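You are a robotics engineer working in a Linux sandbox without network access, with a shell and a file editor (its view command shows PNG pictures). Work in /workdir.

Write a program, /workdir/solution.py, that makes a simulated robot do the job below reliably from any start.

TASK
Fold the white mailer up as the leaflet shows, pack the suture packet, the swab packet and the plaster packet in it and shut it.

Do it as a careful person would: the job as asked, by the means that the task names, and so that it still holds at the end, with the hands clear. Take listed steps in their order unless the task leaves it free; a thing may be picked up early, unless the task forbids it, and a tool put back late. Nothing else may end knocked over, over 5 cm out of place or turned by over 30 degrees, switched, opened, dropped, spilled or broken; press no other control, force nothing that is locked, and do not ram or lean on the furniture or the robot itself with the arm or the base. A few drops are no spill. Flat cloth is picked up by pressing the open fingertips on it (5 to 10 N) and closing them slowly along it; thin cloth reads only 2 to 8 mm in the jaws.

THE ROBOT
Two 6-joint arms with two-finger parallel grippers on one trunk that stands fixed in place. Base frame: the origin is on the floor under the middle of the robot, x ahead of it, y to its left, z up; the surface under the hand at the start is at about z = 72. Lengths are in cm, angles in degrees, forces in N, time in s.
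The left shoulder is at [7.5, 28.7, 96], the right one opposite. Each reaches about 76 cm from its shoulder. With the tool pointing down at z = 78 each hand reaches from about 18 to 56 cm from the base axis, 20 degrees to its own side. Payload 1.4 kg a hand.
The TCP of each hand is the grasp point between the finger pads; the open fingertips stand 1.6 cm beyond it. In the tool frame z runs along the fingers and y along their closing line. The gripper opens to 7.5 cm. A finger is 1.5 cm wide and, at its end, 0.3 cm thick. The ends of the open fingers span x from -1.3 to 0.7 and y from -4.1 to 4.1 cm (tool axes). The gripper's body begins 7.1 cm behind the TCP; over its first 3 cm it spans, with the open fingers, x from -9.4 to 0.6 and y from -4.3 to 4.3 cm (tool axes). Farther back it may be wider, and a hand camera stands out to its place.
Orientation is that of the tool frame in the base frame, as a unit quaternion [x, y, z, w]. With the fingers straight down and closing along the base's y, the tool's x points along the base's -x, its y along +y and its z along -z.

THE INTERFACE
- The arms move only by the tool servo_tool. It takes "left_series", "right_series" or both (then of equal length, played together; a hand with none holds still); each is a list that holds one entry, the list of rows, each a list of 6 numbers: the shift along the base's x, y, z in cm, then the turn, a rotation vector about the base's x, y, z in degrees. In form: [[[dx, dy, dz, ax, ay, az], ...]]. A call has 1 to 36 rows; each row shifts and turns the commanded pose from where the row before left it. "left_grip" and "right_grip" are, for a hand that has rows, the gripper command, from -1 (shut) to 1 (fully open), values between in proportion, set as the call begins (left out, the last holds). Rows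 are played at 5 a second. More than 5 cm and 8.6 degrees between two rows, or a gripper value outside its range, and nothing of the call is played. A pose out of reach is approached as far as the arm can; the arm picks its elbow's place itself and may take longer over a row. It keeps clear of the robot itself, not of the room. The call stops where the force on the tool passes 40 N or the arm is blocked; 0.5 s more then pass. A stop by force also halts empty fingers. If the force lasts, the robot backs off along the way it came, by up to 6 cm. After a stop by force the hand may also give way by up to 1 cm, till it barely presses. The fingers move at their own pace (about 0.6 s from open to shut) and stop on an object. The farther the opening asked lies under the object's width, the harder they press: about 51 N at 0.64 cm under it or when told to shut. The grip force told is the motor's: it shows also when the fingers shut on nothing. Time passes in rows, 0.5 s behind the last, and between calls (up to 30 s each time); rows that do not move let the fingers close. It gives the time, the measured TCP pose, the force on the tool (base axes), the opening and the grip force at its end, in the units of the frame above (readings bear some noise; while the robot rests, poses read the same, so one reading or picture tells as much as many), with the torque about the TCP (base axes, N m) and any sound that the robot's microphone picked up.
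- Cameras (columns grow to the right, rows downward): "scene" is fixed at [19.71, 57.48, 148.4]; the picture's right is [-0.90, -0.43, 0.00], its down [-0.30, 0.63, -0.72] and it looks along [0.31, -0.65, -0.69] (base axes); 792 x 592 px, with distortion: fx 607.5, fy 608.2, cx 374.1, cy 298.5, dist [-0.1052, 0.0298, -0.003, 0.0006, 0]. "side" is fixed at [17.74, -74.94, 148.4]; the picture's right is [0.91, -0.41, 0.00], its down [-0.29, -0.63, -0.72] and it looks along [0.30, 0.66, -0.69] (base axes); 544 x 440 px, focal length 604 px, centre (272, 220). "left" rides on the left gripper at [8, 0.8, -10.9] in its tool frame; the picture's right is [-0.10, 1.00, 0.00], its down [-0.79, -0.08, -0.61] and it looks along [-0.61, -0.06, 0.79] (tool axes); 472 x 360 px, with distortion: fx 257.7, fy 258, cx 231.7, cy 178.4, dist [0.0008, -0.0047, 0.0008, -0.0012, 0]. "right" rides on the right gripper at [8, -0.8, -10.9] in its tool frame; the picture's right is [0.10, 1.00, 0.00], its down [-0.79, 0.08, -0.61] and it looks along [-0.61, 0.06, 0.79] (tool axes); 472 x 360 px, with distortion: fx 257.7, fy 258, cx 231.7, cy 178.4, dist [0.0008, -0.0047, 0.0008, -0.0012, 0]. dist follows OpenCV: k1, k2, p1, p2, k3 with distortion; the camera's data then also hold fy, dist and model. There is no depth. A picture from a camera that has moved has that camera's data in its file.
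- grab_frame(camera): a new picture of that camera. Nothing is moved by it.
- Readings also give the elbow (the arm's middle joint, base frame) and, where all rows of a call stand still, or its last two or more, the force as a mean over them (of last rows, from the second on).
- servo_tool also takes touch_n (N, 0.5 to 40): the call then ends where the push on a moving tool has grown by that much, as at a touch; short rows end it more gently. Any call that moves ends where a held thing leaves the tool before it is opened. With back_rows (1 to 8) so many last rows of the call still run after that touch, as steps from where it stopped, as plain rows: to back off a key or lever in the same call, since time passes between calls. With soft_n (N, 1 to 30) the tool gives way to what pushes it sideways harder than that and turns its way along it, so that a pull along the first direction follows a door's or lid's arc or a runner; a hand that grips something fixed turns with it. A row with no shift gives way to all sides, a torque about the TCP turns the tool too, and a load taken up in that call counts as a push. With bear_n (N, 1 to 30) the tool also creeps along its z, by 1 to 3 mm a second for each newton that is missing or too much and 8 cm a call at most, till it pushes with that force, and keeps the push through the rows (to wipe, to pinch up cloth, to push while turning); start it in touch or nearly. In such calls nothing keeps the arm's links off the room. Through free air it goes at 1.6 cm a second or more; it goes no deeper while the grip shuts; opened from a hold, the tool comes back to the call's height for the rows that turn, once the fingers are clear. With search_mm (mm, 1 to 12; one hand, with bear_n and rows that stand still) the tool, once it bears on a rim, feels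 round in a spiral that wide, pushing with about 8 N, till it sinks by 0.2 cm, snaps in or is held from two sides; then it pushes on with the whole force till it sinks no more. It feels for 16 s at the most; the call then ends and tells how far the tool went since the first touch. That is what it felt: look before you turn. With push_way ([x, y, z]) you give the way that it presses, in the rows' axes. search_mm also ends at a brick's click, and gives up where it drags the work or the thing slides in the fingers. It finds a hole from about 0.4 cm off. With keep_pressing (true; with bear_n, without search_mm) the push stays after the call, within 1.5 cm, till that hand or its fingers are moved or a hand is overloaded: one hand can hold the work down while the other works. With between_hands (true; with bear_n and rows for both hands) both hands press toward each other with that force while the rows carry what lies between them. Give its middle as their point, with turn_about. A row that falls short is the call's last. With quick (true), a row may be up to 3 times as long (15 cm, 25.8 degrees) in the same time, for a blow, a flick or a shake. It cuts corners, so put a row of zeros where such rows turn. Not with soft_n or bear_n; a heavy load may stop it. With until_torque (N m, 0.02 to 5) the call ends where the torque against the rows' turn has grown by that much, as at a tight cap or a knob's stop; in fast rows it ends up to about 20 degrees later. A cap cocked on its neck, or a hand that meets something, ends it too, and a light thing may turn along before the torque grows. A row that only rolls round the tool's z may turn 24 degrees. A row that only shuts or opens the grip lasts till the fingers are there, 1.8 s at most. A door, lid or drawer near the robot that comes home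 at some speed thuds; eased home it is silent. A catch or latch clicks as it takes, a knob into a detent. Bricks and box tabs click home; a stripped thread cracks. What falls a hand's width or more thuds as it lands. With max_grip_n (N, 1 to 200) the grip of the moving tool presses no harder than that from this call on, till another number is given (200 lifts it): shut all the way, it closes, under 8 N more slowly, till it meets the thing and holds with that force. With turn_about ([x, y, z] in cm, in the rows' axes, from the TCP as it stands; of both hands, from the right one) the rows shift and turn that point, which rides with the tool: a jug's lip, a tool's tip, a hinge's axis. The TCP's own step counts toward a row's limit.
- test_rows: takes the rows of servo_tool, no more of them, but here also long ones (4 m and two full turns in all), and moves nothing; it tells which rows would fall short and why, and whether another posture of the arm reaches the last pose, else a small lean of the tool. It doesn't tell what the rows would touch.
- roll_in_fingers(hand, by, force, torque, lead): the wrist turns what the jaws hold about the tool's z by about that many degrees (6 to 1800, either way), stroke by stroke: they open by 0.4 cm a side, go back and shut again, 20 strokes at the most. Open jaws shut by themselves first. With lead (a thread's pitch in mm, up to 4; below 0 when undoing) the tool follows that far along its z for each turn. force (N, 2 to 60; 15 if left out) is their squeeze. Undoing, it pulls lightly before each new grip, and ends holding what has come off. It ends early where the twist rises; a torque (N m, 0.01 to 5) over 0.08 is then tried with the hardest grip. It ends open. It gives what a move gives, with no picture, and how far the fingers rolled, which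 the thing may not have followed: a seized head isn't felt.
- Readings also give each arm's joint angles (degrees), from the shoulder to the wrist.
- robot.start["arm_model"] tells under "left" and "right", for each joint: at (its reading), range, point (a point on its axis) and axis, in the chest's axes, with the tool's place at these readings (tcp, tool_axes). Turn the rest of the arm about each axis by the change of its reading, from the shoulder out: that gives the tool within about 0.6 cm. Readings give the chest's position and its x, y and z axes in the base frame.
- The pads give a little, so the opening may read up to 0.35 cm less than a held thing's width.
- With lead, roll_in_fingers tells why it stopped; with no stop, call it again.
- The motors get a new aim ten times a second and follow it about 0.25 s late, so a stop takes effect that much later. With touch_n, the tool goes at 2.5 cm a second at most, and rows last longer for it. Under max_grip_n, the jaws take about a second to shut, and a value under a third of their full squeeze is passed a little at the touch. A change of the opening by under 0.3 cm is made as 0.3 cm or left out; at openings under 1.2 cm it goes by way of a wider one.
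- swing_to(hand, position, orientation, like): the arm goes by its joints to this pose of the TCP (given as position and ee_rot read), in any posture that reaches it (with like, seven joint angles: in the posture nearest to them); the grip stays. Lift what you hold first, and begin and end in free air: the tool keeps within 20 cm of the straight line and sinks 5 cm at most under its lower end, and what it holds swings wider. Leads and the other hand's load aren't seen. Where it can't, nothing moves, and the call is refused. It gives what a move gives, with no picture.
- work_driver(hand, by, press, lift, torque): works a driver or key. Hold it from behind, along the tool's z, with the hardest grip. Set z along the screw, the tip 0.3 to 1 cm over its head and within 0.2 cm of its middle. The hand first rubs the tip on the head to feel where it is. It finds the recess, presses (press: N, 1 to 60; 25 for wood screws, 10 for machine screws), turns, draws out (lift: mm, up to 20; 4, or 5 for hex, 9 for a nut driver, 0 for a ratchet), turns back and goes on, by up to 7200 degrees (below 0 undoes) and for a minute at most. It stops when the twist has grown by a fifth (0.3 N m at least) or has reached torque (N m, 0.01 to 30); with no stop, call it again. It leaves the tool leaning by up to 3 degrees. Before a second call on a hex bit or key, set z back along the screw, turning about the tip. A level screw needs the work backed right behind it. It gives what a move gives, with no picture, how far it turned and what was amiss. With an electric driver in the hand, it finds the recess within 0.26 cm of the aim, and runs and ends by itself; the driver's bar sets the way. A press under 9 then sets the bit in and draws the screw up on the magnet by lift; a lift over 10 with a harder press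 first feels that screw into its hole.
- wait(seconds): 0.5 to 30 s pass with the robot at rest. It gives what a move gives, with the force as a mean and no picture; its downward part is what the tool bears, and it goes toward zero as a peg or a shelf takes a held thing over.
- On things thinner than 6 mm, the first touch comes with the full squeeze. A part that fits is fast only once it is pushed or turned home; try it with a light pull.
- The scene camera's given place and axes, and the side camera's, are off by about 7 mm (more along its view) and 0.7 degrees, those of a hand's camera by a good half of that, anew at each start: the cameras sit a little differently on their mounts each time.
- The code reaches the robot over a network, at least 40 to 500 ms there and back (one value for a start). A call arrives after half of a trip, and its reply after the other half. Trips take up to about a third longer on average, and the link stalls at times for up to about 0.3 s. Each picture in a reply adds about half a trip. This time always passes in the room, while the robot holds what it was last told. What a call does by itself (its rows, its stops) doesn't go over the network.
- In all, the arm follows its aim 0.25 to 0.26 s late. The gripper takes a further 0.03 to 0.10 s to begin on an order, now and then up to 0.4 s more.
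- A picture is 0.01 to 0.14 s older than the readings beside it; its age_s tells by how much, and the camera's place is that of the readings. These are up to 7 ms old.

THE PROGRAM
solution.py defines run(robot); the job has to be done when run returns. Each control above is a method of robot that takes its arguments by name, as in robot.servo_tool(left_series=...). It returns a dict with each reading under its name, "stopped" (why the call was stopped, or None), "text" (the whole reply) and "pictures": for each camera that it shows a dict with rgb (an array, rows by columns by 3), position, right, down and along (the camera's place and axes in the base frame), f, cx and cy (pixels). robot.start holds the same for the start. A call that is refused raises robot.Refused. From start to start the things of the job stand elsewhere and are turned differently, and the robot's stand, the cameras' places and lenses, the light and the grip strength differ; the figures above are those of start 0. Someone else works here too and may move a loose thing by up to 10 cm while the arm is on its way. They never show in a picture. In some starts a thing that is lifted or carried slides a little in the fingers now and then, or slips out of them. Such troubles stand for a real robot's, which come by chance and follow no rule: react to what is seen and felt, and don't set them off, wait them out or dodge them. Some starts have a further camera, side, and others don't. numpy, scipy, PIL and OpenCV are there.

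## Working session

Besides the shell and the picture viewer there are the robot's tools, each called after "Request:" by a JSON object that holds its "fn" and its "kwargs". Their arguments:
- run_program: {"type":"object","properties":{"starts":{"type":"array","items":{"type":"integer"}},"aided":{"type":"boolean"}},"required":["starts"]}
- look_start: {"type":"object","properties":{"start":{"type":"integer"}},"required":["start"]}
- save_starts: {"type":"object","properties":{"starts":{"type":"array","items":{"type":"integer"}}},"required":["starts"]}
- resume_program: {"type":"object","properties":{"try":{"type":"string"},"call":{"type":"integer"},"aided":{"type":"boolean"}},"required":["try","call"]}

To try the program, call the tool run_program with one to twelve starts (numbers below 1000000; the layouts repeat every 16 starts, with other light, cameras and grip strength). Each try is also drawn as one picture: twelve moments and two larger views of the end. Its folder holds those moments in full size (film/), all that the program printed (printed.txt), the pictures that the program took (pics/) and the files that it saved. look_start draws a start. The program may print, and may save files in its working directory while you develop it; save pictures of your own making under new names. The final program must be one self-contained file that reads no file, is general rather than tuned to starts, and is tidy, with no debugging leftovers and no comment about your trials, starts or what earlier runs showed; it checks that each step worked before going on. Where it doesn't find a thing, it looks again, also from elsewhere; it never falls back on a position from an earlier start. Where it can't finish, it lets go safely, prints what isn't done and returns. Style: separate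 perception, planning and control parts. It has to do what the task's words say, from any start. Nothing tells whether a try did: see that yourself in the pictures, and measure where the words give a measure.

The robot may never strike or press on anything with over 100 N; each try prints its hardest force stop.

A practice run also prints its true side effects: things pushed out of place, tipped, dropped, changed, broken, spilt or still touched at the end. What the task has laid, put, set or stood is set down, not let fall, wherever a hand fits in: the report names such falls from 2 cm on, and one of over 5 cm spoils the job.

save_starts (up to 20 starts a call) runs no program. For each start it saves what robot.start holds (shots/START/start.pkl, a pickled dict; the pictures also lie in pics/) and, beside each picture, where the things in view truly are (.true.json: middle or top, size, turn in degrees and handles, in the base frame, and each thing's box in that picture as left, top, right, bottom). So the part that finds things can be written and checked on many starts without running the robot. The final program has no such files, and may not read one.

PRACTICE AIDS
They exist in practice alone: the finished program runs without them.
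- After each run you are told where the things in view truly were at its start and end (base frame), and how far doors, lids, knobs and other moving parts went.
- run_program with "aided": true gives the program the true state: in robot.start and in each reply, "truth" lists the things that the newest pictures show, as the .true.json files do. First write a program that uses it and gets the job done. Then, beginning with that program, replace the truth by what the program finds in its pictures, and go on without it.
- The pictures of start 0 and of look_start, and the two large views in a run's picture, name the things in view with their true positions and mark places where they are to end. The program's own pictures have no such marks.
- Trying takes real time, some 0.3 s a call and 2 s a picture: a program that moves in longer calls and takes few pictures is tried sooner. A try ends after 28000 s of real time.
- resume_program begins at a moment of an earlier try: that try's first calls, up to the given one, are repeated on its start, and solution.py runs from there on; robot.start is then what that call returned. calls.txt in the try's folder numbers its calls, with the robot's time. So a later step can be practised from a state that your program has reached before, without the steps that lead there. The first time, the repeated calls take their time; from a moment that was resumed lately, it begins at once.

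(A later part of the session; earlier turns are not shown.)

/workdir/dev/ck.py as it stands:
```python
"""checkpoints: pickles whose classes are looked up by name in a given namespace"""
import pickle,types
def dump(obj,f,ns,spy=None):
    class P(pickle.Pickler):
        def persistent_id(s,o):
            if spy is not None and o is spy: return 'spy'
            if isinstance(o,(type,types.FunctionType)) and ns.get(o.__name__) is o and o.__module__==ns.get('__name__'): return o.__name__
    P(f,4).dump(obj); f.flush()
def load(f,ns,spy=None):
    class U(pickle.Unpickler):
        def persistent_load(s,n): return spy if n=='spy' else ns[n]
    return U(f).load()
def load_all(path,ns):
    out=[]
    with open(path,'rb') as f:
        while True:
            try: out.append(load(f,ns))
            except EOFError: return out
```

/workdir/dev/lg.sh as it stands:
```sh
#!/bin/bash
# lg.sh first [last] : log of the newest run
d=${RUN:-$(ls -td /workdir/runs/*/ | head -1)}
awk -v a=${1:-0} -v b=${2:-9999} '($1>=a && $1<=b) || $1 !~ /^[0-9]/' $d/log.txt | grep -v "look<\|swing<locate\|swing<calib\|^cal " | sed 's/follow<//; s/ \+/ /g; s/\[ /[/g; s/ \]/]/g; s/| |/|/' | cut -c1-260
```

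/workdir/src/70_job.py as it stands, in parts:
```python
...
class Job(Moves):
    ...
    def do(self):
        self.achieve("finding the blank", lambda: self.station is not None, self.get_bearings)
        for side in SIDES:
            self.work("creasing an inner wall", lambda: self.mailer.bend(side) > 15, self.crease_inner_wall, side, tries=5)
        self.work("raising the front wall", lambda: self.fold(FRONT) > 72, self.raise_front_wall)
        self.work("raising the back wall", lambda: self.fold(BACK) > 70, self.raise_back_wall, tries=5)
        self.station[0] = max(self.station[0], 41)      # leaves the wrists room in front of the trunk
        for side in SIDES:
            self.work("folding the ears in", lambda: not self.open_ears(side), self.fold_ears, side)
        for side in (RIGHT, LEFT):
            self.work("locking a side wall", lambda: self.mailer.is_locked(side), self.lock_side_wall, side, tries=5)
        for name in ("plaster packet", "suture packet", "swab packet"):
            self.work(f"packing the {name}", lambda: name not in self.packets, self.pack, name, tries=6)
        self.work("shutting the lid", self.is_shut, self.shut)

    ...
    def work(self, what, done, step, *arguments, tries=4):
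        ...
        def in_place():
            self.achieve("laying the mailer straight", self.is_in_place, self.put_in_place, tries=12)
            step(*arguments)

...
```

```bash
cd /workdir && cat src/33_track.py; cat dev/hooks.py
```

```text
# ======================================================================================
# Perception: following the mailer as it is folded
# ======================================================================================

DIRECTIONS = 24
# How far each kind of crease may stand folded, and in what steps that is searched.
FOLD_RANGES = {"front wall": (120, 3), "back wall": (110, 2), "lid": (100, 2), "tuck flap": (130, 4), "ear": (110, 4),
               "outer wall": (100, 3), "inner wall": (185, 4), "lid wing": (130, 4)}
FLAPS = [name for name in CREASES if not name.endswith("top")]


class Evidence:
    """For each pixel and direction: how much more a view shows an edge there than round about."""

    def __init__(self, view, tolerance):
        slope = np.array(np.gradient(view.grey)[::-1])
        size, angle = np.hypot(*slope), np.arctan2(-slope[1], -slope[0])
        grid = np.float32(np.indices(size.shape)[::-1])
        ahead, behind = (cv2.remap(size, *(grid + way * slope / (size + 1e-6)), cv2.INTER_LINEAR) for way in (1, -1))
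        faint = max(2.5 * np.median(size[view.blocked == 0]), 3.5)
        ridges = (size >= ahead) * (size > behind) * size ** 3 / (size ** 3 + faint ** 3) * (view.blocked == 0)
        signed = [ridges * np.maximum(np.cos(angle - way), 0) ** 16 for way in np.arange(DIRECTIONS) * 2 * np.pi / DIRECTIONS]
        either = [one + other for one, other in zip(signed, signed[DIRECTIONS // 2:])]
        self.view, self.maps = view, []
        for image in np.float32(signed + either):
            near, around = (2.5 * tolerance * cv2.GaussianBlur(image, (0, 0), width) for width in (tolerance, 3 * tolerance))
            self.maps.append(np.minimum(near, 1) - 0.5 * np.minimum(around, 1) - 0.2)
        self.maps = np.array(self.maps) * (view.blocked == 0)

    def score(self, outline, pixels=None):
        """How well the edges of an outline are borne out, at its own pixels or at other sets of them."""
        pixels = outline.pixels if pixels is None else pixels
        way = np.int32(np.rint(np.arctan2(*outline.across.T[::-1]) * DIRECTIONS / 2 / np.pi))
        which = np.where(outline.lit, way % DIRECTIONS, DIRECTIONS + way % (DIRECTIONS // 2))
        shown = self.view.shows(pixels)
        columns, rows = np.moveaxis(np.int32(np.rint(pixels * shown[..., None])), -1, 0)
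        return (self.maps[which, rows, columns] * shown) @ outline.weights()


def merit(evidence, mailer):
    return sum(seen.score(Outline(seen.view, mailer, 2)) for seen in evidence)


def search_place(evidence, mailer, reach, step, unsure=()):
    """The mailer moved, within a reach (cm, degrees), to where its edges are borne out best. Near is favoured."""
    shifts = np.array([(x, y, 0) for x, y in product(steps(-reach[0], reach[0], step[0]), repeat=2)])
    sure, places = ~CARRIED[:, [name in unsure for name in CREASES]].any(1), []
    for turn in steps(-reach[1], reach[1], step[1]):
        total = -6 * np.log1p((shifts ** 2).sum(1) + (turn / 4) ** 2)
        for seen in evidence:
            outline = Outline(seen.view, mailer.moved_to(*mailer.pose + [0, 0, turn]), 2)
            outline.length *= np.where(sure[outline.panel], 1, 0.15)
            total += seen.score(outline, seen.view.project(outline.points + shifts[:, None]))
        places.append((total.max(), *mailer.pose + shifts[total.argmax()] + [0, 0, turn]))
    return mailer.moved_to(*max(places)[1:])


def whole_fold(mailer, flap):
    """A flap's fold. An inner wall shares its bend with the narrow top that it hangs on."""
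    return mailer.folds[flap] + (mailer.folds[PANELS[flap].parent] if flap.endswith("inner wall") else 0)


def refolded(mailer, folds):
    for flap, fold in folds.items():
        top = {PANELS[flap].parent: 0.55 * max(fold - 25, 0)} if flap.endswith("inner wall") else {}
        mailer = mailer.with_folds({**top, flap: fold - sum(top.values())})
    return mailer.with_folds(mailer.fixed_folds())


def search_folds(evidence, mailer, flaps, likely, pull, reach=200, coarse=1):
    """The mailer with these flaps at the folds that are borne out best. Those of the likely mailers are favoured."""
    def choices(flap):
        most, step = next(limits for kind, limits in FOLD_RANGES.items() if flap.endswith(kind))
        now = whole_fold(mailer, flap)
        return steps(max(now - reach, -3), min(now + reach, most), coarse * step)

    def worth(folds):
        off = np.linalg.norm(expected - folds, axis=1).min()
        return merit(evidence, refolded(mailer, dict(zip(flaps, folds)))) - pull * np.log1p((off / 8) ** 2)

    expected = np.array([[whole_fold(one, flap) for flap in flaps] for one in likely])
    return refolded(mailer, dict(zip(flaps, max([*expected, *product(*map(choices, flaps))], key=worth))))


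def search_flap(evidence, mailer, flap, likely, pull):
    """The same for one flap over its whole range. An outer wall is searched together with its inner wall."""
    if not flap.endswith("outer wall"):
        return search_folds(evidence, mailer, [flap], likely, pull)
    pair = [flap, flap.replace("outer", "inner")]
    mailer = search_folds(evidence, mailer, pair, likely, pull, coarse=2.5)
    for each in pair:
        mailer = search_folds(evidence, mailer, [each], likely, pull, reach=12)
    return mailer


def fit_mailer(evidence, mailer, before, stirred):
    """Searches and fits the place and folds of a mailer that is roughly known."""
    def refined(mailer, spans):
        folds = [0 if name in mailer.fixed_folds() else 8 if name in stirred else 3 if mailer.folds[name] > 5 else 1
                 for name in CREASES]
        return fit_edges([seen.view for seen in evidence], mailer, spans, (0.5, 1.5), folds, (0.06, 0.12))

    likely = [mailer, before]
    for flap in sorted(FLAPS, key=lambda flap: "outer" not in flap):
        if flap in stirred and ("outer" in flap or flap not in mailer.fixed_folds()):
            mailer = search_flap(evidence, mailer, flap, likely, 5)
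    fit = refined(mailer, (4, 3))
    mailer = fit.mailer
    for flap in FLAPS if len(evidence) > 1 else ():
        own, carried = np.array(list(PANELS)) == flap, CARRIED[:, CREASES.index(flap)]
        found = min((fit.support[panels].sum() + 3) / (fit.expected[panels].sum() + 1) for panels in (own, carried))
        if flap not in mailer.fixed_folds():
            if found < 0.55:
                mailer = search_flap(evidence, mailer, flap, [mailer], 10)
            elif found < 0.85 and mailer.folds[flap] > 5:
                mailer = search_folds(evidence, mailer, [flap], [mailer], 8, reach=15)
        elif found < 0.4 and "outer" in flap:
            mailer = search_flap(evidence, mailer, flap, [mailer], 10)
    return refined(mailer, (3, 2))


def track_mailer(views, before, stirred):
    """Finds the mailer anew; `stirred` holds the likely folds of the creases that were worked on."""
    guess = before.with_folds({**{name: 0.0 for name, fold in before.folds.items() if fold < 4}, **stirred})
    evidence, fits = [Evidence(view, 1.3) for view in views], []

    def beginnings():
        yield search_place(evidence, guess, (2.1, 6), (0.3, 1.5), stirred), stirred
        yield guess, stirred
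        if len(views) > 1:
            rough, loose = [Evidence(view, 3) for view in views], [name for name in FLAPS if guess.folds[name] > 5]
            far = [search_place(rough, mailer, (13, 36), (0.7, 3)) for mailer in [guess] + [before] * bool(stirred)]
            if guess.folds["back wall"] < 20:
                far += [guess.moved_to(*find_blank(view).mailer.pose) for view in views]
            yield search_place(evidence, max(far, key=partial(merit, rough)), (0.9, 3), (0.3, 1)), [*stirred, *loose]
            yield search_place(evidence, fits[0].mailer, (0.9, 3), (0.3, 1)), [*stirred, *loose]

    for mailer, unsure in beginnings():
        fits.append(fit_mailer(evidence, mailer, before, unsure))
        fits.sort(key=lambda fit: -merit(evidence, fit.mailer))
        if fits[0].share > 0.7:
            break
    return fits[0]

# ---------------------------------------------------------------- development hooks
import sys,os,inspect,copy; sys.path.insert(0,'/workdir/dev')
import ck
np.set_printoptions(precision=1,suppress=True,linewidth=200)
def short(n): return n.replace('white mailer ','').replace('right ','R').replace('left ','L').replace(' wall','').replace('wall ','').replace('front ear','fe').replace('back ear','be').replace('lid wing','wing').replace(' flap','').replace('outer','out').replace('inner','in')
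_rtj=Hand.command_for
def _spy_rtj(self,q,at=TIP,push=np.zeros(3)): self.at=at; return _rtj(self,q,at,push)
Hand.command_for=_spy_rtj
_look=Crew.look
def _spy_look(self,camera):
    v=_look(self,camera); s=self.robot
    if isinstance(s,Spy):
        w=copy.copy(v); w.rgb=cv2.imencode('.png',np.ascontiguousarray(v.rgb))[1]; w.grey=w.blocked=None; w.hidden=np.packbits(v.hidden>0)
        ck.dump((s.n,camera,w,s.true_mailer() if s.truth else None,s.job.mailer,{k:t for k,t in s.truth.items() if 'packet' in k},dict(s.job.stirred),inspect.stack(0)[2 if '<' in inspect.stack(0)[1].function else 1].function,s.ages()),s.views,globals())
    return v
Crew.look=_spy_look
class Spy:
    def __init__(s,robot):
        s.robot=robot; s.Refused=robot.Refused; s.start=robot.start; s.n=0; s.log=open('log.txt','w'); s.views=open('views.pkl','wb'); s.truth={}; s.shown={}; s.job=None
        s.resumed=robot.start.get('t',1)>0; s.note(s.start)
        if s.resumed:
            run,n=open('/workdir/dev/resume.txt').read().split(); s.n=int(n)
            s.old,s.truth,s.start,s.extra=ck.load(open(f'/workdir/runs/{run}/ck_{n}.pkl','rb'),globals(),s)
    def mark(s,label='',extra=None):
        ck.dump((s.job,s.truth,dict(s.start,pictures={}),extra),open(f'ck_{s.n}.pkl','wb'),globals(),s); s.say(s.n,'MARK',label)
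    def note(s,r):
        for t in r.get('truth') or []: s.truth[t['name']]=dict(t,n=s.n)
    def ages(s): return {n:s.n-s.truth.get('white mailer '+n,{'n':-999})['n'] for n in CREASES}
    def true_mailer(s):
        m=s.truth['white mailer']; f=dict(s.job.mailer.folds) if s.job.mailer else dict.fromkeys(CREASES,0.)
        f.update({n:s.truth['white mailer '+n]['now'] for n in CREASES if 'white mailer '+n in s.truth})
        M=Mailer(*m['centre'][:2],wrapped(m['yaw']+90),f)
        if getattr(s.job,'frame',None) is not None: a,b=s.job.frame; M=M.moved_to(*(b.origin+about_z(b.yaw-a.yaw)@(M.origin-a.origin))[:2],wrapped(M.yaw+b.yaw-a.yaw))
        return M
    def say(s,*a): print(*a,file=s.log,flush=True)
    def __getattr__(s,name):
        def call(**a):
            s.n+=1; r=getattr(s.robot,name)(**a); s.note(r); who=[f.function for f in inspect.stack(0)[1:7] if f.function not in('play','take','<listcomp>','run','_spy_look')][:2]; txt=''
            if 'white mailer' in s.truth:
                m=s.true_mailer(); ch={n:v for n,v in m.folds.items() if abs(v-s.shown.get(n,0))>2}; s.shown.update(ch); tilt=s.truth['white mailer']['tilt']
                txt=f"box {m.x:.1f} {m.y:.1f} {m.yaw:.0f}{' T%d'%tilt if tilt>1 else ''} | "+' '.join(f'{short(n)}={v:.0f}' for n,v in ch.items())
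            else: m=s.job.mailer
            for side,h in s.job.crew.hands.items():
                if h.name+'_series' in a and m is not None:
                    h.read(r); P=Place(m,side)
                    at=getattr(h,'at',TIP); at=at if abs(at[1])<.01 else np.array([at[0],np.sign(at[1])*h.opening/2,at[2]])
                    txt+=f" | {h.name[0]} {P.local(h.point(at))} F{np.round(P.axes.T@-h.force).astype(int)} op{h.opening:.1f}"+(f" g{h.squeeze:.0f}" if h.squeeze>1 and h.opening>.05 else '')
            s.say(f"{s.n} t{r.get('t',0):.0f} {'<'.join(who)}",txt,*[f'{k}:{v}' for k,v in r.items() if not k.startswith(('left_','right_','chest','left joints','right joints','stopped in')) and k not in('text','t','truth','pictures','taken') and v]); return r
        return call
def dev_job(robot):
    spy=Spy(robot); job=spy.job=Job(spy)
    if spy.resumed:
        crew=job.crew; job.__dict__.update(spy.old.__dict__); crew.__dict__.update(job.crew.__dict__); job.crew=crew
    return spy,job

_achieve=Job.achieve
def _spy_achieve(self,what,done,step,*a,tries=4):
    spy=self.crew.robot
    def logged(*a):
        if 'straight' not in what or True: spy.mark(what)
        try: step(*a)
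        except Trouble as e: spy.say(spy.n,'TROUBLE',e); raise
    _achieve(self,what,done,logged,*a,tries=tries)
Job.achieve=_spy_achieve
_bear=Job.get_bearings
def _spy_bear(self):
    _bear(self); spy=self.crew.robot
    if spy.truth:
        t=spy.true_mailer(); self.frame=t,self.mailer
        spy.say(spy.n,'BEARINGS off',self.mailer.pose-t.pose,'station',self.station,list(self.crew.fixed_poses),*[f"{k[:3]} {np.hypot(p.x-spy.truth[k]['centre'][0],p.y-spy.truth[k]['centre'][1]):.1f}" for k,p in self.packets.items() if k in spy.truth])
    for h in self.crew.hands.values(): spy.say('cal',h.arm.errors)
Job.get_bearings=_spy_bear
def run(robot):
    spy,job=dev_job(robot)
    try: job.do(); print('DONE')
    except GiveUp as e: print('GAVE UP',e)
    spy.mark('end')
    with suppress(Trouble): job.crew.swing(*map(parked,SIDES),openings=dict.fromkeys(SIDES,OPEN))
    job.crew.look('scene')
```

```bash
cd /workdir && for s in 16 17 18 24 25 27 28 29 30; do echo "== $s"; grep 'MARK\|TROUBLE' runs/050_start$s/log.txt | sed 's/MARK //; s/laying the mailer straight/LAY/; s/creasing an inner wall/CREASE/; s/folding the ears in/EARS/; s/locking a side wall/LOCK/; s/packing the/PACK/; s/ packet//; s/raising the//; s/folding//' | cut -c1-60 | tr '\n' ';'; echo; done; RUN=runs/050_start16 dev/lg.sh 232 305
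```

```text
== 16
0 finding the blank;54 CREASE;54 LAY;54 moving the suture aside;65 moving the swab aside;79 LAY;93 LAY;107 LAY;130 LAY;151 CREASE;162  back wall;189 EARS;189 LAY;219 EARS;239 LOCK;257 TROUBLE the walls don't come square;261 LOCK;298 TROUBLE stopped in row 7 (right hand): the force on the ;302 LOCK;335 PACK plaster;355 PACK suture;373 PACK swab;391 shutting the lid;391  a wing in;404 TROUBLE the right hand can't reach [48. -3. 99.];408  a wing in;426  the tuck flap;468 end;
== 17
0 finding the blank;54 CREASE;54 LAY;54 moving the suture aside;65 moving the swab aside;81 LAY;95 LAY;120 LAY;141 CREASE;152  front wall;164  back wall;191 EARS;191 LAY;222 EARS;243 LOCK;261 TROUBLE the walls don't come square;265 LOCK;313 LOCK;331 TROUBLE the walls don't come square;335 LOCK;374 LOCK;410 LOCK;439 PACK plaster;458 PACK suture;476 PACK swab;494 shutting the lid;494  a wing in;498 TROUBLE the tuck flap is not between the fingers;502  a wing in;506 TROUBLE the tuck flap is not between the fingers;510  a wing in;514 TROUBLE the tuck flap is not between the fingers;518  a wing in;522 TROUBLE the tuck flap is not between the fingers;526 end;
== 18
0 finding the blank;54 CREASE;54 LAY;54 moving the plaster aside;68 LAY;82 LAY;107 LAY;128 CREASE;139  back wall;166 EARS;166 LAY;197 EARS;218 LOCK;236 TROUBLE the walls don't come square;240 LOCK;286 LOCK;325 LOCK;325 LAY;353 TROUBLE the walls don't come square;357 LOCK;375 TROUBLE the walls don't come square;379 end;
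== 24
0 finding the blank;66 CREASE;66 LAY;66 moving the suture aside;77 moving the swab aside;91 LAY;105 LAY;119 LAY;123 TROUBLE stopped in row 8 (left hand): the force on the t;130 LAY;153 LAY;174 CREASE;185  back wall;212 EARS;212 LAY;243 EARS;263 LOCK;281 TROUBLE the walls don't come square;285 LOCK;285 LAY;341 LOCK;379 PACK plaster;397 PACK suture;492 PACK suture;601 PACK suture;710 PACK suture;819 PACK suture;836 end;
== 25
0 finding the blank;54 CREASE;54 LAY;54 moving the swab aside;65 moving the plaster aside;79 LAY;93 LAY;116 LAY;139 LAY;160 CREASE;171  back wall;198 EARS;198 LAY;229 EARS;250 LOCK;268 TROUBLE the walls don't come square;272 LOCK;272 LAY;325 LOCK;358 PACK plaster;376 PACK suture;394 PACK swab;412 shutting the lid;412  a wing in;430  a wing in;448  the tuck flap;490 end;
== 27
0 finding the blank;54 CREASE;54 LAY;54 moving the suture aside;65 moving the swab aside;79 LAY;93 LAY;103 LAY;128 LAY;149 CREASE;160  back wall;187 EARS;208 EARS;229 LOCK;248 TROUBLE the walls don't come square;252 LOCK;298 LOCK;298 LAY;344 LOCK;373 LOCK;402 LOCK;429 LOCK;458 end;
== 28
0 finding the blank;54 CREASE;54 LAY;54 moving the suture aside;65 moving the swab aside;79 LAY;93 LAY;116 LAY;139 LAY;151 LAY;172 CREASE;183  back wall;210 EARS;210 LAY;241 EARS;261 LOCK;279 TROUBLE the walls don't come square;283 LOCK;326 LOCK;359 PACK plaster;377 PACK suture;395 PACK swab;413 shutting the lid;413  a wing in;431  a wing in;449  a wing in;467  a wing in;485  the tuck flap;527 end;
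== 29
0 finding the blank;54 CREASE;54 LAY;54 moving the suture aside;65 moving the swab aside;79 LAY;93 LAY;118 LAY;139 CREASE;150  front wall;162  back wall;189 EARS;189 LAY;220 EARS;241 LOCK;259 TROUBLE the walls don't come square;263 LOCK;263 LAY;317 LOCK;353 LOCK;367 TROUBLE stopped in row 6 (left hand): the force on the t;371 LOCK;400 LOCK;427 LOCK;441 TROUBLE stopped in row 6 (left hand): the force on the t;445 end;
== 30
0 finding the blank;54 CREASE;54 LAY;54 moving the suture aside;65 moving the swab aside;143 LAY;149 TROUBLE stopped in row 16 (left hand): the arm was block;156 LAY;179 LAY;188 TROUBLE stopped in row 4 (left hand): the arm was blocke;195 LAY;207 LAY;228 CREASE;239  front wall;251  back wall;278 EARS;278 LAY;309 EARS;330 LOCK;374 LOCK;410 LOCK;439 LOCK;468 PACK plaster;488 PACK suture;570 PACK swab;588 shutting the lid;588  a wing in;592 TROUBLE the tuck flap is not between the fingers;596  a wing in;600 TROUBLE the tuck flap is not between the fingers;604  a wing in;608 TROUBLE the tuck flap is not between the fingers;612  a wing in;616 TROUBLE the tuck flap is not between the fingers;620 end;
232 t599 push_along box 41.2 0.0 -1 | r [4.7 6.2 3.4] F[1 -2 0] op0.0
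233 t604 push_along box 41.2 0.0 -1 | Rbe=79 | r [1.3 17.9 8.] F[1 2 2] op0.0
234 t609 swing<stand_by box 41.2 0.0 -1 | r [-3.1 21. 18.2] F[-1 0 2] op7.5
235 SEEN 1v 1.2s 0.91/369 d -0.25 -0.06 0.6 
236 t613 unpin box 41.3 -0.2 -0 | Ltop=-1 Lin=14 | l [-0.2 17.7 12.6] F[1 0 3] op7.5
237 t615 swing<stand_by box 41.3 -0.2 -0 | l [-3. 21.1 18.3] F[-1 0 2] op7.5
239 SEEN 2v 2.0s 0.93/768 d -0.23 0.05 0.3 
239 MARK locking a side wall
240 t624 swing<hold_ears box 41.3 -0.2 -0 | l [-2.6 14. 10.7] F[-1 1 -2] op7.5
241 t625 swing<hold_ears box 41.3 -0.2 -0 | l [-2.4 14. 10.8] F[1 0 -2] op7.5
242 t628 approach box 41.3 -0.2 -0 | l [0.8 9.8 8.1] F[4 -1 -2] op7.5
243 t630 hold_ears box 41.3 -0.2 -0 | l [0.8 10. 6.2] F[2 0 -7] op7.5
244 t631 draw box 41.3 -0.3 -0 | front=74 | l [1. 10. 5.9] F[-2 -2 -12] op6.3
245 t632 draw box 41.3 -0.3 -0 | back=71 lid=-1 | l [0.5 9.9 5.8] F[-1 -4 -13] op4.7
246 t634 draw box 41.6 -0.4 -0 | back=88 Lfe=82 Lbe=80 | l [-0.3 9.6 5.2] F[2 -2 -12] op2.5
247 SEEN 1v 2.3s 0.84/292 d -0.28 0.09 0.3 
248 t638 draw box 41.6 -0.4 -0 | back=93 Lfe=79 | l [-0.3 9.6 4.7] F[-3 0 -7] op1.9
249 SEEN 1v 2.2s 0.86/299 d -0.28 0.08 0.4 
250 t643 draw box 41.7 -0.4 -0 | front=62 Lbe=77 | l [-0.3 9.8 4.3] F[0 -2 -12] op2.1
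251 SEEN 1v 2.3s 0.90/348 d -0.19 0.10 0.4 
252 t648 draw box 41.8 -0.4 -0 | front=51 Lfe=84 | l [-0.2 9.9 4.1] F[0 -2 -12] op2.4
253 SEEN 1v 2.2s 0.78/334 d -0.29 0.26 0.4 back91-5 
254 t651 swing<stand_by box 41.8 -0.4 -0 | r [-3.3 20.8 18.4] F[4 0 1] op7.5
255 t658 let_go_of_ears box 42.3 -0.7 -1 | front=62 Lfe=78 Lbe=74 | l [-3.1 14.6 10.8] F[-2 0 2] op2.4
256 t663 swing<let_go_of_ears box 42.3 -0.7 -1 | l [-5.2 19.5 16.] F[0 -1 1] op2.4
257 t666 swing<stand_by box 42.3 -0.7 -1 | l [-4.2 21.4 18.] F[-2 -2 2] op7.5
257 TROUBLE the walls don't come square
258 t667 swing<stand_by box 42.3 -0.7 -1 | r [-3.2 20.7 17.5] F[-1 0 -1] op7.5
259 t668 swing<stand_by box 42.3 -0.7 -1 | l [-4.3 21.7 18.2] F[1 -1 2] op7.5
261 SEEN 2v 5.8s 0.87/749 d -0.30 -0.01 0.7 
261 MARK locking a side wall
262 t682 swing<hold_ears box 42.3 -0.7 -1 | l [-2.5 13.8 11.7] F[0 0 -1] op7.5
263 t682 swing<hold_ears box 42.3 -0.7 -1 | l [-2.5 13.8 11.8] F[0 1 -2] op7.5
264 t685 approach box 42.3 -0.7 -1 | back=76 | l [-1. 9.6 8.4] F[3 -1 -2] op7.5
265 t687 hold_ears box 42.3 -0.7 -1 | l [-0.7 9.8 6.2] F[2 -2 -6] op7.5
266 t688 draw box 42.3 -0.7 -1 | front=65 back=82 | l [-0.7 9.7 6.] F[4 -2 -11] op5.9
267 t689 draw box 42.3 -0.7 -1 | front=72 back=85 Lbe=76 | l [-0.7 9.6 5.8] F[4 -3 -13] op4.5
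268 t690 draw box 42.3 -0.7 -1 | front=82 back=89 Lfe=81 | l [-0.4 9.6 5.4] F[0 -3 -13] op2.9
269 SEEN 1v 1.9s 0.88/281 d -0.19 -0.09 1.0 
270 t694 draw box 42.3 -0.7 -1 | front=88 Lbe=78 | l [-0.1 9.6 5.1] F[-3 -2 -7] op2.2
271 SEEN 1v 2.1s 0.87/310 d -0.30 -0.15 1.0 
272 t702 swing<lift_side_wall box 42.3 -0.7 -1 | r [-1.1 24.5 7.7] F[-1 0 -2] op3.2
273 t704 approach box 42.3 -0.7 -1 | r [-1.1 25.3 2.3] F[2 1 -2] op3.2
274 t707 lift_side_wall box 42.3 -0.7 -1 | Rout=2 Rtop=3 Rin=25 | r [-2. 18.6 1.3] F[-1 -1 -2] op3.2
275 t709 lift_side_wall box 42.3 -0.8 -0 | Rout=8 Rtop=6 Rin=32 | r [-2. 18.1 3.3] F[-3 -1 1] op0.3 g23
276 t712 lift_side_wall box 42.4 -0.8 -0 | Rfe=87 Rbe=86 Rout=63 Rin=26 | r [-1.8 12.2 9.3] F[3 -5 0] op0.2 g22
277 t715 lift_side_wall box 42.4 -0.8 -0 | Rfe=81 Rout=31 Rtop=2 Rin=22 | r [-2.3 17.5 6.7] F[0 1 -2] op4.0
278 t717 lift_side_wall box 42.4 -0.8 -0 | r [-1.8 21.2 11.2] F[1 1 3] op4.0
279 t720 swing<stand_by box 42.4 -0.8 -0 | r [-3.5 21. 17.9] F[4 0 1] op7.5
280 SEEN 1v 3.4s 0.90/293 d -0.31 -0.18 0.6 
281 t730 swing<roll_side_wall box 42.4 -0.8 -0 | r [-3.7 24.4 6.4] F[1 0 -2] op3.2
282 t731 approach box 42.4 -0.8 -0 | Rout=27 | r [-1.5 19.7 5.7] F[1 -1 -2] op3.2
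283 t736 roll_side_wall box 42.4 -0.8 -0 | Lbe=81 Rfe=90 Rbe=90 Rout=90 Rtop=14 Rin=42 | r [-1.8 9.5 5.5] F[3 -5 -4] op3.2
284 t738 roll_side_wall box 42.4 -0.8 -0 | Rtop=22 Rin=99 | r [-1.7 9.5 3.9] F[3 0 -14] op3.3 g6
285 t740 roll_side_wall box 42.4 -0.8 -0 | Rout=87 Rtop=81 Rin=56 | r [-2.4 9.5 3.1] F[5 -5 -29] op3.5 g15
286 t744 roll_side_wall box 42.4 -0.8 -0 | Rtop=69 Rin=73 | r [-1.6 9.7 3.] F[0 1 1] op3.2
287 t746 seat_side_wall box 42.4 -0.8 -0 | Rtop=73 Rin=84 | r [-1. 7.8 1.9] F[2 -1 -1] op3.2
288 t747 seat_side_wall box 42.4 -0.8 -0 | Rout=89 Rtop=77 Rin=93 | r [-1.1 8.5 1.6] F[-1 3 0] op1.9 g2
289 t749 seat_side_wall box 42.3 -0.8 -0 | Rtop=72 Rin=108 | r [-1.2 8.9 1.5] F[-3 3 3] op0.9 g38
290 t750 grip<seat_side_wall box 42.3 -0.8 -0 | r [-1.2 8.9 1.5] F[-2 3 2] op0.9 g38
291 t752 seat_side_wall box 42.3 -0.8 -0 | Rtop=80 Rin=100 | r [-1. 8.9 0.9] F[1 0 -4] op0.9 g10 stopped:stopped in row 7 (right hand): the force on the tool passed its limit at 40 N (the readings are from after the stop); the commanded pose is now the measure
292 t753 back_off box 42.3 -0.6 -0 | Lfe=83 Lbe=74 | r [-1.3 9.7 0.8] F[1 -1 -2] op3.4 stops so far:1, the hardest at 40 N
293 t755 back_off box 42.1 -0.7 -1 | Lfe=79 | r [-3.1 9.9 3.9] F[-2 2 1] op3.4 stops so far:1, the hardest at 40 N
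294 t757 back_off box 42.1 -0.7 -1 | r [-3.1 9.8 14.] F[1 1 3] op3.4 stops so far:1, the hardest at 40 N
295 t760 swing<stand_by box 42.1 -0.7 -1 | r [-3. 21.9 16.9] F[1 1 1] op7.4 stops so far:1, the hardest at 40 N
296 t764 let_go_of_ears box 42.2 -0.8 -2 | l [-2.9 13.7 10.6] F[-2 0 2] op2.3 stops so far:1, the hardest at 40 N
297 t769 swing<let_go_of_ears box 42.2 -0.8 -2 | l [-5.1 18.6 15.9] F[0 0 2] op2.3 stops so far:1, the hardest at 40 N
298 t772 swing<stand_by box 42.2 -0.8 -2 | l [-4.1 20.7 18.] F[0 0 1] op7.5 stops so far:1, the hardest at 40 N
298 TROUBLE stopped in row 7 (right hand): the force on the tool passed its limit at 40 N (the readings are from after the stop); the commanded pose is now the measured one
299 t773 swing<stand_by box 42.2 -0.8 -2 | r [-2.1 21.2 18.4] F[0 -1 1] op7.4 stops so far:1, the hardest at 40 N
300 t774 swing<stand_by box 42.2 -0.8 -2 | l [-3.8 20.7 18.6] F[3 -1 1] op7.5 stops so far:1, the hardest at 40 N
302 SEEN 2v 7.6s 0.88/573 d -0.19 0.03 0.6 Lfe79-4 Rfe90-9 Rbe90-9 Rin179-42 WRONG 
302 MARK locking a side wall
303 t785 swing<pin box 42.2 -0.8 -2 | r [-1.1 3.1 13.1] F[-1 -1 -2] op0.0 stops so far:1, the hardest at 40 N
304 t788 approach box 42.2 -0.8 -2 | r [-1. 3.5 2.2] F[0 0 -1] op0.0 stops so far:1, the hardest at 40 N
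305 t790 pin box 42.2 -0.8 -2 | r [-1. 3.6 0.7] F[1 -3 -22] op0.0 stops so far:1, the hardest at 40 N
```

```bash
cd /workdir && cat src/40_plan.py
```

```text
# ======================================================================================
# Planning: waypoints in the mailer's frame
# ======================================================================================

OPEN = 7.5
DOWN = np.array([0, 0, -1.0])
TIP = np.array([-0.3, 0, 1.6])      # the end of the shut fingers in the tool frame
PADS = np.array([-0.5, 0, 0.8])     # where they hold a packet
MIDDLE = np.array([5, 0, CARD])     # of the flat blank
SLOW, STEADY, FAST = 0.4, 1.0, 3.0  # cm a row


@dataclass
class Waypoint:
    side: int
    point: np.ndarray
    turn: np.ndarray
    push: np.ndarray    # the force that the hand is to exert there
    at: np.ndarray      # the point of the hand that is meant, in the tool frame
    pace: float


def raised(goal, height):
    return replace(goal, point=goal.point + [0, 0, height])


def backed(goal, distance):
    """The waypoint moved back along the fingers."""
    return replace(goal, point=goal.point - distance * goal.turn[:, 2])


def posture(camera, pitch=0.0, roll=0.0):
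    """Tool axes of a hand that points down, with its camera toward the azimuth `camera`.

    It leans toward its camera by `pitch`, and toward the azimuth camera + 90 by `roll`.
    """
    return about_z(camera) @ rotation([-roll, 0, 0]) @ rotation([0, pitch, 0]) @ np.diag([1.0, -1, -1])


def lowest(turn):
    """The point of the shut fingers' end that meets a level surface first."""
    return TIP + [np.clip(-3 * turn[2, 0], -0.5, 0.5), 0, 0]


def fingertip(turn, which, opening):
    """The same for one open finger's pad: +1 is the one toward which a positive roll leans."""
    return lowest(turn) + [0, -which * opening / 2, 0]


class Place:
    """Makes waypoints for one hand in the mailer's frame, mirrored so that v runs to the hand's side."""

    def __init__(self, mailer, side):
        self.mailer, self.side, self.origin = mailer, side, mailer.origin
        self.mirror = np.diag([1.0, side, 1.0])
        self.axes = about_z(mailer.yaw) @ self.mirror

    def __call__(self, point, turn, pace=STEADY, push=(0, 0, 0), at=TIP):
        return Waypoint(self.side, self.origin + self.axes @ point, self.axes @ turn @ self.mirror,
                        self.axes @ push, self.mirror @ at, pace)

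    def local(self, point):
        return self.axes.T @ (point - self.origin)

    def behind(self, name, spot, gap, folds):
        """The point `gap` off a panel's outer face, at a spot of the flat blank, if it were folded so."""
        turn, shift = self.mailer.with_folds(folds).panel_frames()[name]
        return self.local(turn @ self.mirror @ [*spot, -gap] + shift)

    def sweep(self, name, keys, pace=STEADY):
        """Waypoints behind a panel as it folds, through keys (fold, u, v, gap, posture)."""
        way = []
        for (*first, first_turn), (*last, last_turn) in zip(keys, keys[1:]):
            for share in steps(0, 1, 8 / max(abs(last[0] - first[0]), 8))[bool(way):]:
                fold, u, v, gap = first + share * (np.array(last) - first)
                turn = rotation(share * rotvec_of(last_turn @ first_turn.T)) @ first_turn
                point = self.behind(name, (u, v), gap, {name: fold})
                way.append(self(np.maximum(point, [-np.inf, -np.inf, 1.2]), turn, pace))
        return way


def parked(side):
    return Place(Mailer(0, 0, 0), side)((30, 33, 24), posture(170), FAST)


def standby(at):
    """Clear of the mailer however it is folded, with the hand's camera on it."""
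    if at.mailer.folds[part(at.side, "outer wall")] > 70:
        return at((0, 23, 21), posture(100, 33), FAST)
    return at((-3, 21, 18), posture(100, 20), FAST)


def second_look(mailer, side):
    return Place(mailer, side)((-7, 22, 25), posture(120, 22), FAST)


def table_looks(side):
    """Poses from which a hand's camera sees its half of the table."""
    at = Place(Mailer(0, 0, 0), side)
    return [at((40, 39, 22), posture(185)), at((29, 22, 24), posture(200, -8)), parked(side)]


def facing_robot(mailer, most=0):
    """The mailer as if it were turned about its middle to within so many degrees of straight."""
    yaw = np.clip(wrapped(mailer.yaw), -most, most)
    return mailer.moved_to(*(mailer.origin + (about_z(mailer.yaw) - about_z(yaw)) @ MIDDLE)[:2], yaw)


def calibration_looks(blank, side):
    """Poses over the blank that differ in all joints."""
    x, y, _ = facing_robot(blank).pose
    at = Place(Mailer(np.clip(x, 37, 43), np.clip(y, -10, 10), 0), side)
    return [at((0, 14, 10), posture(180, 10)), at((0, 12, 10), posture(180, 10, 35)),
            at((-6, 8, 10), posture(90, 25, -30)), at((-4, 8, 10), posture(150, 25, -25)),
            at((10, 13, 11), posture(180, 10, -50)), at((6, 10, 10), posture(90, 30, 35)), at((0, 16, 10), posture(90, 35))]


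def route(mailer, goal):
    """The mailer's poses as it is slid to a goal (x, y, yaw): its middle goes straight, and a big turn comes last."""
    turn = wrapped(goal[2] - mailer.yaw)
    first, last = (np.r_[pose[:2], 0] + about_z(pose[2]) @ MIDDLE for pose in (mailer.pose, goal))
    early = np.clip(turn, -25, 25)
    keys = [(first + share * (last - first), share * early) for share in steps(0, 1, 0.1)]
    keys += [(last, turned) for turned in steps(early, turn, 8)[1:]]
    return [mailer.moved_to(*(middle - about_z(mailer.yaw + turned) @ MIDDLE)[:2], wrapped(mailer.yaw + turned))
            for middle, turned in keys]


def needed_room(mailer, goal):
    """The cells that the mailer passes on its way to the work place, and those that the work there takes."""
    work = np.array([(x, side * y) for x, y in ((22, 29), (50, 29), (65, 19)) for side in SIDES])
    fingers = np.c_[rectangle(-15, -11, -9, 9), np.zeros(4)] @ about_z(mailer.yaw).T + mailer.origin
    return cells_under([work, fingers, *(panel for passing in route(mailer, goal) for panel in passing.corners())], 1.5)


@dataclass
class Pinch:
    """How a hand straddles a flap, one finger on the card inside its crease and one behind its edge, and rolls it up."""
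    side: int
    crease: tuple           # a point (u, v) of it
    camera: float
    inner: int              # which finger stands on the card
    length: float           # of the flap
    tilt: float = 48
    pitch: tuple = (0, 0)   # at first and at last
    most_inset: float = 2.0
    bite: float = 19

    @property
    def inward(self):
        return self.inner * about_z(self.camera)[:, 1]

    def root(self, fold):
        """Where the inner finger stands."""
        inset = np.clip(OPEN - 0.45 - self.length * cosd(fold) - CARD * sind(fold), 0, self.most_inset)
        return np.array([*self.crease, CARD]) + inset * self.inward

    def waypoint(self, mailer, root, share, opening=OPEN, force=0, pace=STEADY, dip=0):
        turn = posture(self.camera, np.interp(share, (0, 1), self.pitch), self.inner * (share * self.tilt - dip))
        return Place(mailer, self.side)(root, turn, pace, force * DOWN, fingertip(turn, self.inner, opening))


def front_wall_pinch(arms, mailer):
    """The pinch on the front wall that is in easiest reach where the mailer lies, or None."""
    def strain(pinch):
        root, shortfall = pinch.root(mailer.folds["front wall"]), arms[pinch.side].shortfall
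        first = pinch.waypoint(mailer, root, 0, dip=4)
        return max(3, 1.5 * shortfall(first), shortfall(raised(first, 8)), shortfall(pinch.waypoint(mailer, root, 1, 2)))

    best = min((Pinch(side, (-HALF_DEPTH, v), camera, inner, HEIGHT, pitch=(0, pitch))
                for pitch, v, (camera, inner), side in product((20, 30, 5), (5.5, -5.5), ((90, -1), (270, 1)), SIDES)), key=strain)
    return best if strain(best) < 9 else None


def slide_by_front_wall(arms, mailer, goal):
    """The longest stretch of the route that a hand can go with the standing front wall in its fingers.

    Gives the hand's waypoints and the mailer as it then lies.
    """
    poses, best = route(mailer, goal), []
    for inward, pitch, v, (camera, way), side in product((0, 20), (15, 0, 30), (4, -4), ((90, 1), (270, -1)), SIDES):
        point = Place(mailer, side).behind("front wall", (-9.6, v), -CARD / 2, {})
        turn = posture(camera, pitch, way * (90 - mailer.folds["front wall"] - inward))
        stretch = [Place(pose, side)(point, turn) for pose in poses]
        if arms[side].reaches(stretch[len(best)], stretch[0], slack=3):
            stretch = list(takewhile(lambda pose: arms[side].reaches(pose, raised(pose, 8), slack=4), stretch))
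            best = max(best, stretch, key=len)
        if len(best) == len(poses):
            break
    if len(best) < 2:
        raise Trouble("no hand reaches the front wall")
    return best, poses[len(best) - 1]


def packet_grasp(arm, side, packet):
    """The waypoint at which a hand takes a packet across its width, and its pitch; None if it is out of reach."""
    yaws = wrapped(packet.yaw - 90 - 60 * side, 180) + 60 * side + np.array([0, 180 * side])
    for pitch, roll in ((13, 0), (25, 0), (0, 0), (13, 8), (13, -8), (25, 8), (25, -8), (-15, 0)):
        for yaw in yaws:
            goal = Place(Mailer(packet.x, packet.y, yaw), side)((0, 0.5, packet.level + 1.2), posture(90, pitch, roll), at=PADS)
            if arm.reaches(goal, raised(goal, 5), backed(goal, 9)):
                return goal, pitch
    return None


def moved_along(goal, packet, moved):
    """The waypoint that lies to the moved packet as the given one does to the packet."""
    turn = about_z(wrapped(moved.yaw - packet.yaw, 180))
    return replace(goal, point=[moved.x, moved.y, 0] + turn @ (goal.point - [packet.x, packet.y, 0]), turn=turn @ goal.turn)


def packet_spot(arm, side, packet, taken, bare):
    """The packet laid lengthwise ahead on the nearest spot that is free and in a hand's easy reach."""
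    clear, plain = (cv2.blur(np.float32(cells), [2 * int(size / 2 / CELL + margin) + 1 for size in (packet.width, packet.length)])
                    for cells, margin in ((~taken, 3), (bare, 6)))
    reach = np.hypot(MAP_X - arm.points[0, 0], MAP_Y - arm.points[0, 1])
    cost = np.hypot(MAP_X - packet.x, MAP_Y - packet.y) + 6 * np.maximum(np.abs(MAP_Y) - 35, 0) + 200 * (1 - plain)
    cost[(clear < 0.999) | (reach > 51) | (reach < 26) | (side * MAP_Y < 0)] = np.inf
    if not np.isfinite(cost.min()):
        raise Trouble(f"there is no free spot for the {packet.name}")
    return replace(packet, x=MAP_X.flat[cost.argmin()], y=MAP_Y.flat[cost.argmin()], yaw=0.0)


EDGES_DOWN = posture(270, -50)      # the fingers' slanting edges lie level
EDGE = np.array([-2.4, 0, -0.3])    # a point of these edges


def on_ears(at, walls, share=1.0):
    """Waypoint and opening of fingers that lie on a side's ears, a share of the way to these folds of the walls."""
    folds, ears = at.mailer.folds, [part(at.side, "front ear"), part(at.side, "back ear")]
    reach = np.interp(folds["front wall"] + folds["back wall"], (120, 150), (3.8, 3.1))
    then = {name: folds[name] + share * (fold - folds[name])
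            for name, fold in zip(["front wall", "back wall", *ears], [*walls, 88, 88])}
    front, back = (at.behind(ear, (way * (12.93 - 0.585 * reach), 9 + reach), -CARD / 2, then)
                   for ear, way in zip(ears, (-1, 1)))
    span = back - front
    turn = rotation([0, -np.degrees(np.arctan2(span[2], span[0])), 0]) @ EDGES_DOWN
    return at((front + back) / 2, turn, SLOW, at=EDGE), np.linalg.norm(span) - 1.2


def there_and_back(way):
    return way, [replace(goal, pace=max(goal.pace, 1.2)) for goal in way[-2::-1]]


# The ways of shut fingers that get behind a flap and push it so far over that it springs back to square.

def front_wall_way(at):
    upright, turn = posture(90, 25), posture(90, 25, 20)
    u = -HALF_DEPTH - HEIGHT * cosd(at.mailer.folds["front wall"]) - 1.7
    over = at.sweep("front wall", [(90, -10.3, 0, 0.3, turn), (120, -10.3, 0, 0.3, turn), (152, -10.6, 0, 0.1, upright)])
    return there_and_back([at((u, 14, 13), upright), at((u, 0, 10), upright, FAST), at((u, 0, 2.5), upright),
                           at((min(u + 3, -7.5), 0, 3), turn), *over, replace(over[-1], push=12 * DOWN)])


def back_wall_way(at):
    now, low, high = at.mailer.folds["back wall"], posture(180, 25, -50), posture(180, 10, -45)
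    up = at.sweep("back wall", [(now, 23.3, 16, 2.5, low), (now, 23.3, 6.3, 2.5, low), (now + 10, 23.3, 6.3, 1.2, low),
                                (max(now + 15, 90), 23.3, 6.3, 0.6, high)])
    over = at.sweep("back wall", [(95, 23.3, 6.3, 0.6, high), (122, 21, 6.3, 0.4, posture(140, 0, -30)),
                                  (128, 15, 4, 0.4, posture(100, 15, -15)), (132, 10.8, 2, 0.3, posture(90, 20, -10)),
                                  (152, 10.8, 2, 0.1, posture(90, 20))])
    away = at.sweep("back wall", [(75, 23.3, 6.3, 1, high), (75, 23.3, 17, 1, high)], 1.5)
    return [at((10, 21, 16), low), *up, *over, replace(over[-1], push=12 * DOWN)], [*over[::-1], *away]


def front_ear_way(at):
    name, first = part(at.side, "front ear"), posture(90, 40, 20)
    now = at.mailer.folds[name]
    way = at.sweep(name, [(now, -7.4, 13.2, 2, first), (now + 10, -7.4, 13.2, 0.4, first),
                          (max(now + 15, 90), -7.4, 12.9, 0.5, posture(90, 45, 5)),
                          (156, -7.4, 12.8, 0.2, posture(90, 35, -5))], 0.8)
    return there_and_back([raised(way[0], 9), *way])


def back_ear_way(at):
    name, first = part(at.side, "back ear"), posture(180, 10, -55)
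    now = at.mailer.folds[name]
    start = at.sweep(name, [(now, 7.8, 17, 2, first), (now, 7.8, 12.3, 2, first), (now + 10, 7.8, 12.3, 0.6, first),
                            (max(now + 15, 60), 7.8, 12.3, 0.6, posture(180, 20, -52))], 0.8)
    over = at.sweep(name, [(65, 7.8, 12.3, 0.6, posture(180, 20, -52)), (90, 7.8, 12.3, 0.5, posture(180, 28, -50)),
                           (125, 7.8, 12.3, 0.6, posture(180, 42, -40)), (154, 7.8, 12.3, 0.5, posture(180, 44, -25))], 0.8)
    return [at((2, 21, 12), first), *start, *over], [*there_and_back(over)[1], at((1, 18, 8), first, 2)]


def wing_way(at):
    name, first = part(at.side, "lid wing"), posture(180, 10, -55)
    now = at.mailer.folds[name]
    way = at.sweep(name, [(now, 16.6, 17, 2, first), (now, 16.6, 12.6, 2, first), (now + 10, 16.6, 12.6, 0.6, first),
                          (max(now + 15, 90), 16.6, 12.6, 0.5, posture(180, 28, -55)),
                          (145, 16.6, 12.6, 0.5, posture(180, 42, -48)), (178, 16.6, 12.4, 0.2, posture(180, 45, -45))], 0.8)
    there, back = there_and_back([at((2, 21, 14), first), *way])
    return [*there, replace(there[-1], push=at.axes @ [4, 0, 0])], back
```

```bash
cd /workdir && cat > dev/seg.sh <<'EOF'
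#!/bin/bash
# seg.sh run pattern : lines of the log whose caller matches
RUN=/workdir/runs/$1 /workdir/dev/lg.sh ${3:-0} ${4:-9999} | grep -E "$2" | sed -E 's/ stops so far.*//; s/ t[0-9]+ / /; s/box [0-9.]+ [-0-9.]+ /y/' | cut -c1-${W:-130}
EOF
chmod +x dev/seg.sh; for s in 17 18 25 30; do echo == $s; dev/seg.sh 050_start$s ' hold_ears| draw|TROUBLE' 0 400 | head -24; done
```

```text
== 17
247 hold_ears y-0 | l [0.6 9.7 6.1] F[3 0 -8] op7.5
248 draw y-0 | front=73 | l [0.9 9.7 6.] F[-1 -2 -12] op6.2
249 draw y-0 | back=75 lid=-1 | l [0.5 9.6 5.7] F[0 -3 -13] op4.2
250 draw y-0 | back=90 Lbe=80 | l [-0. 9.5 5.1] F[2 -2 -13] op2.4
252 draw y-0 | front=71 back=93 Lbe=75 | l [-0.3 9.8 4.6] F[-1 -2 -7] op2.1
254 draw y-0 | front=63 back=90 | l [-0.1 9.8 4.4] F[-1 -2 -9] op2.3
256 draw y-0 | front=67 back=82 Lfe=82 | l [0.7 9.8 4.6] F[-1 -3 -12] op2.3
261 TROUBLE the walls don't come square
269 hold_ears y-1 | l [-1. 9.8 6.1] F[2 -1 -7] op7.5
270 draw y-1 | front=64 back=81 | l [-1.1 9.7 5.9] F[3 -1 -11] op5.8
271 draw y-1 | front=73 Lfe=82 | l [-0.9 9.6 5.8] F[4 -3 -12] op4.5
272 draw y-1 | front=86 back=79 Lfe=85 Lbe=79 | l [-0.3 9.4 5.4] F[0 -3 -13] op2.7
274 draw y-1 | back=83 | l [-0.6 9.3 5.2] F[3 -2 -12] op2.2
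276 draw y-1 | back=86 | l [-0.6 9.5 4.9] F[3 -1 -11] op1.5
278 draw y-1 | l [-0.8 9.4 4.9] F[3 -1 -12] op1.5
317 hold_ears y1 | l [0.2 9.7 6.1] F[0 0 -8] op6.5
318 draw y2 | back=80 | l [0.4 9.6 6.] F[5 -3 -13] op5.3
319 draw y2 | back=87 Lbe=78 | l [0. 9.6 5.7] F[1 -3 -12] op4.3
320 draw y2 | back=90 | l [0.1 9.5 5.5] F[2 -3 -13] op3.6
322 draw y2 | front=85 back=86 Lfe=82 | l [0.6 9.5 5.4] F[-3 -1 -7] op3.3
324 draw y2 | back=88 | l [0.6 9.6 5.2] F[-3 -2 -7] op2.6
326 draw y2 | front=87 | l [0.9 9.6 5.1] F[-4 -1 -7] op2.3
331 TROUBLE the walls don't come square
339 hold_ears y1 | l [0.5 9.7 6.2] F[0 -2 -6] op6.3
== 18
222 hold_ears y0 | l [1. 9.7 6.3] F[3 -2 -8] op7.5
223 draw y0 | front=73 | l [1.2 9.6 6.2] F[-2 -2 -11] op6.3
224 draw y0 | back=76 lid=-1 | l [0.5 9.5 6.] F[2 -3 -14] op4.1
225 draw y0 | back=92 Lbe=80 | l [-0.3 9.4 5.3] F[3 -2 -12] op2.4
227 draw y0 | front=68 Lbe=75 | l [-0.3 9.7 4.9] F[-1 -3 -7] op2.4
229 draw y0 | front=61 | l [-0.1 9.7 4.6] F[0 -1 -10] op2.4
231 draw y-1 | front=49 Lfe=82 | l [-0.1 9.8 4.3] F[-1 -2 -12] op2.7
236 TROUBLE the walls don't come square
244 hold_ears y-2 | l [-0.6 9.5 6.5] F[0 -1 -6] op7.5
245 draw y-2 | front=63 back=85 | l [-1. 9.5 6.2] F[4 -1 -11] op5.9
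246 draw y-2 | front=73 Lbe=77 | l [-0.7 9.5 5.9] F[3 -3 -12] op4.2
247 draw y-2 | front=83 Lfe=81 Lbe=79 | l [-0.4 9.4 5.6] F[0 -3 -13] op2.8
249 draw y-2 | front=87 | l [-0.3 9.4 5.3] F[-2 -2 -9] op2.1
251 draw y-2 | back=88 | l [-0.4 9.3 5.2] F[3 -2 -12] op1.7
290 hold_ears y0 | back=74 | l [0.5 9.7 6.3] F[0 -1 -6] op6.3
291 draw y0 | back=77 | l [0.4 9.7 6.2] F[3 -3 -12] op5.4
292 draw y-1 | back=86 | l [0. 9.5 6.] F[3 -3 -13] op4.4
293 draw y-1 | front=79 back=89 Lbe=78 | l [0. 9.5 5.8] F[1 -3 -13] op3.4
295 draw y-1 | front=83 back=87 | l [0.3 9.5 5.6] F[-3 -1 -7] op3.1
297 draw y-1 | front=87 | l [0.5 9.6 5.3] F[-3 -1 -7] op2.4
339 hold_ears y-1 | l [0.4 9.7 6.3] F[3 -2 -8] op6.8
340 draw y0 | l [0.9 9.7 6.3] F[3 -2 -12] op5.6
341 draw y0 | back=79 | l [0.9 9.6 6.2] F[3 -4 -14] op4.7
342 draw y0 | back=91 Lbe=80 | l [0.2 9.5 5.8] F[1 -3 -13] op3.4
== 25
254 hold_ears y0 | l [0.7 9.6 6.2] F[2 -1 -6] op7.5
255 draw y1 | front=73 back=63 | l [1. 9.6 6.] F[0 -2 -12] op6.0
256 draw y1 | back=74 | l [0.6 9.5 5.7] F[0 -3 -14] op4.3
257 draw y1 | back=88 Lbe=78 | l [-0.1 9.4 5.1] F[2 -2 -12] op2.5
259 draw y2 | front=75 Lbe=74 | l [0. 9.7 4.8] F[-2 -1 -8] op2.0
261 draw y2 | front=72 back=91 Lfe=76 Lbe=70 | l [0.2 9.9 4.4] F[-1 -3 -9] op1.7
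263 draw y2 | front=77 back=82 | l [1.1 9.8 4.6] F[-1 -3 -12] op1.9
268 TROUBLE the walls don't come square
286 hold_ears y0 | l [-0.2 9.6 6.1] F[0 -3 -7] op7.2
287 draw y0 | Lbe=76 | l [0.1 9.4 6.] F[3 -3 -12] op5.7
288 draw y0 | front=72 back=84 | l [-0. 9.3 5.8] F[3 -3 -13] op4.3
289 draw y0 | front=77 back=87 Lfe=81 Lbe=79 | l [0.1 9.2 5.5] F[-1 -4 -14] op3.2
291 draw y0 | front=83 | l [0.3 9.2 5.2] F[-2 -2 -9] op2.2
293 draw y0 | front=87 | l [0.5 9.3 5.] F[-2 -1 -8] op1.8
== 30
149 TROUBLE stopped in row 16 (left hand): the arm was blocked (hand on something outside); the commanded pose is now the measured
188 TROUBLE stopped in row 4 (left hand): the arm was blocked (hand on something outside); the commanded pose is now the measured 
334 hold_ears y-1 | l [-0.2 9.6 6.3] F[3 -1 -9] op7.5
335 draw y-1 | front=74 | l [0. 9.6 6.2] F[-1 -3 -14] op6.2
336 draw y-1 | front=79 back=72 | l [-0. 9.6 5.9] F[1 -3 -15] op4.8
337 draw y-1 | front=85 back=83 | l [-0.1 9.5 5.4] F[4 -3 -16] op2.6
339 draw y-1 | front=87 back=89 Lbe=79 | l [-0.2 9.3 5.1] F[3 -2 -13] op1.7
```

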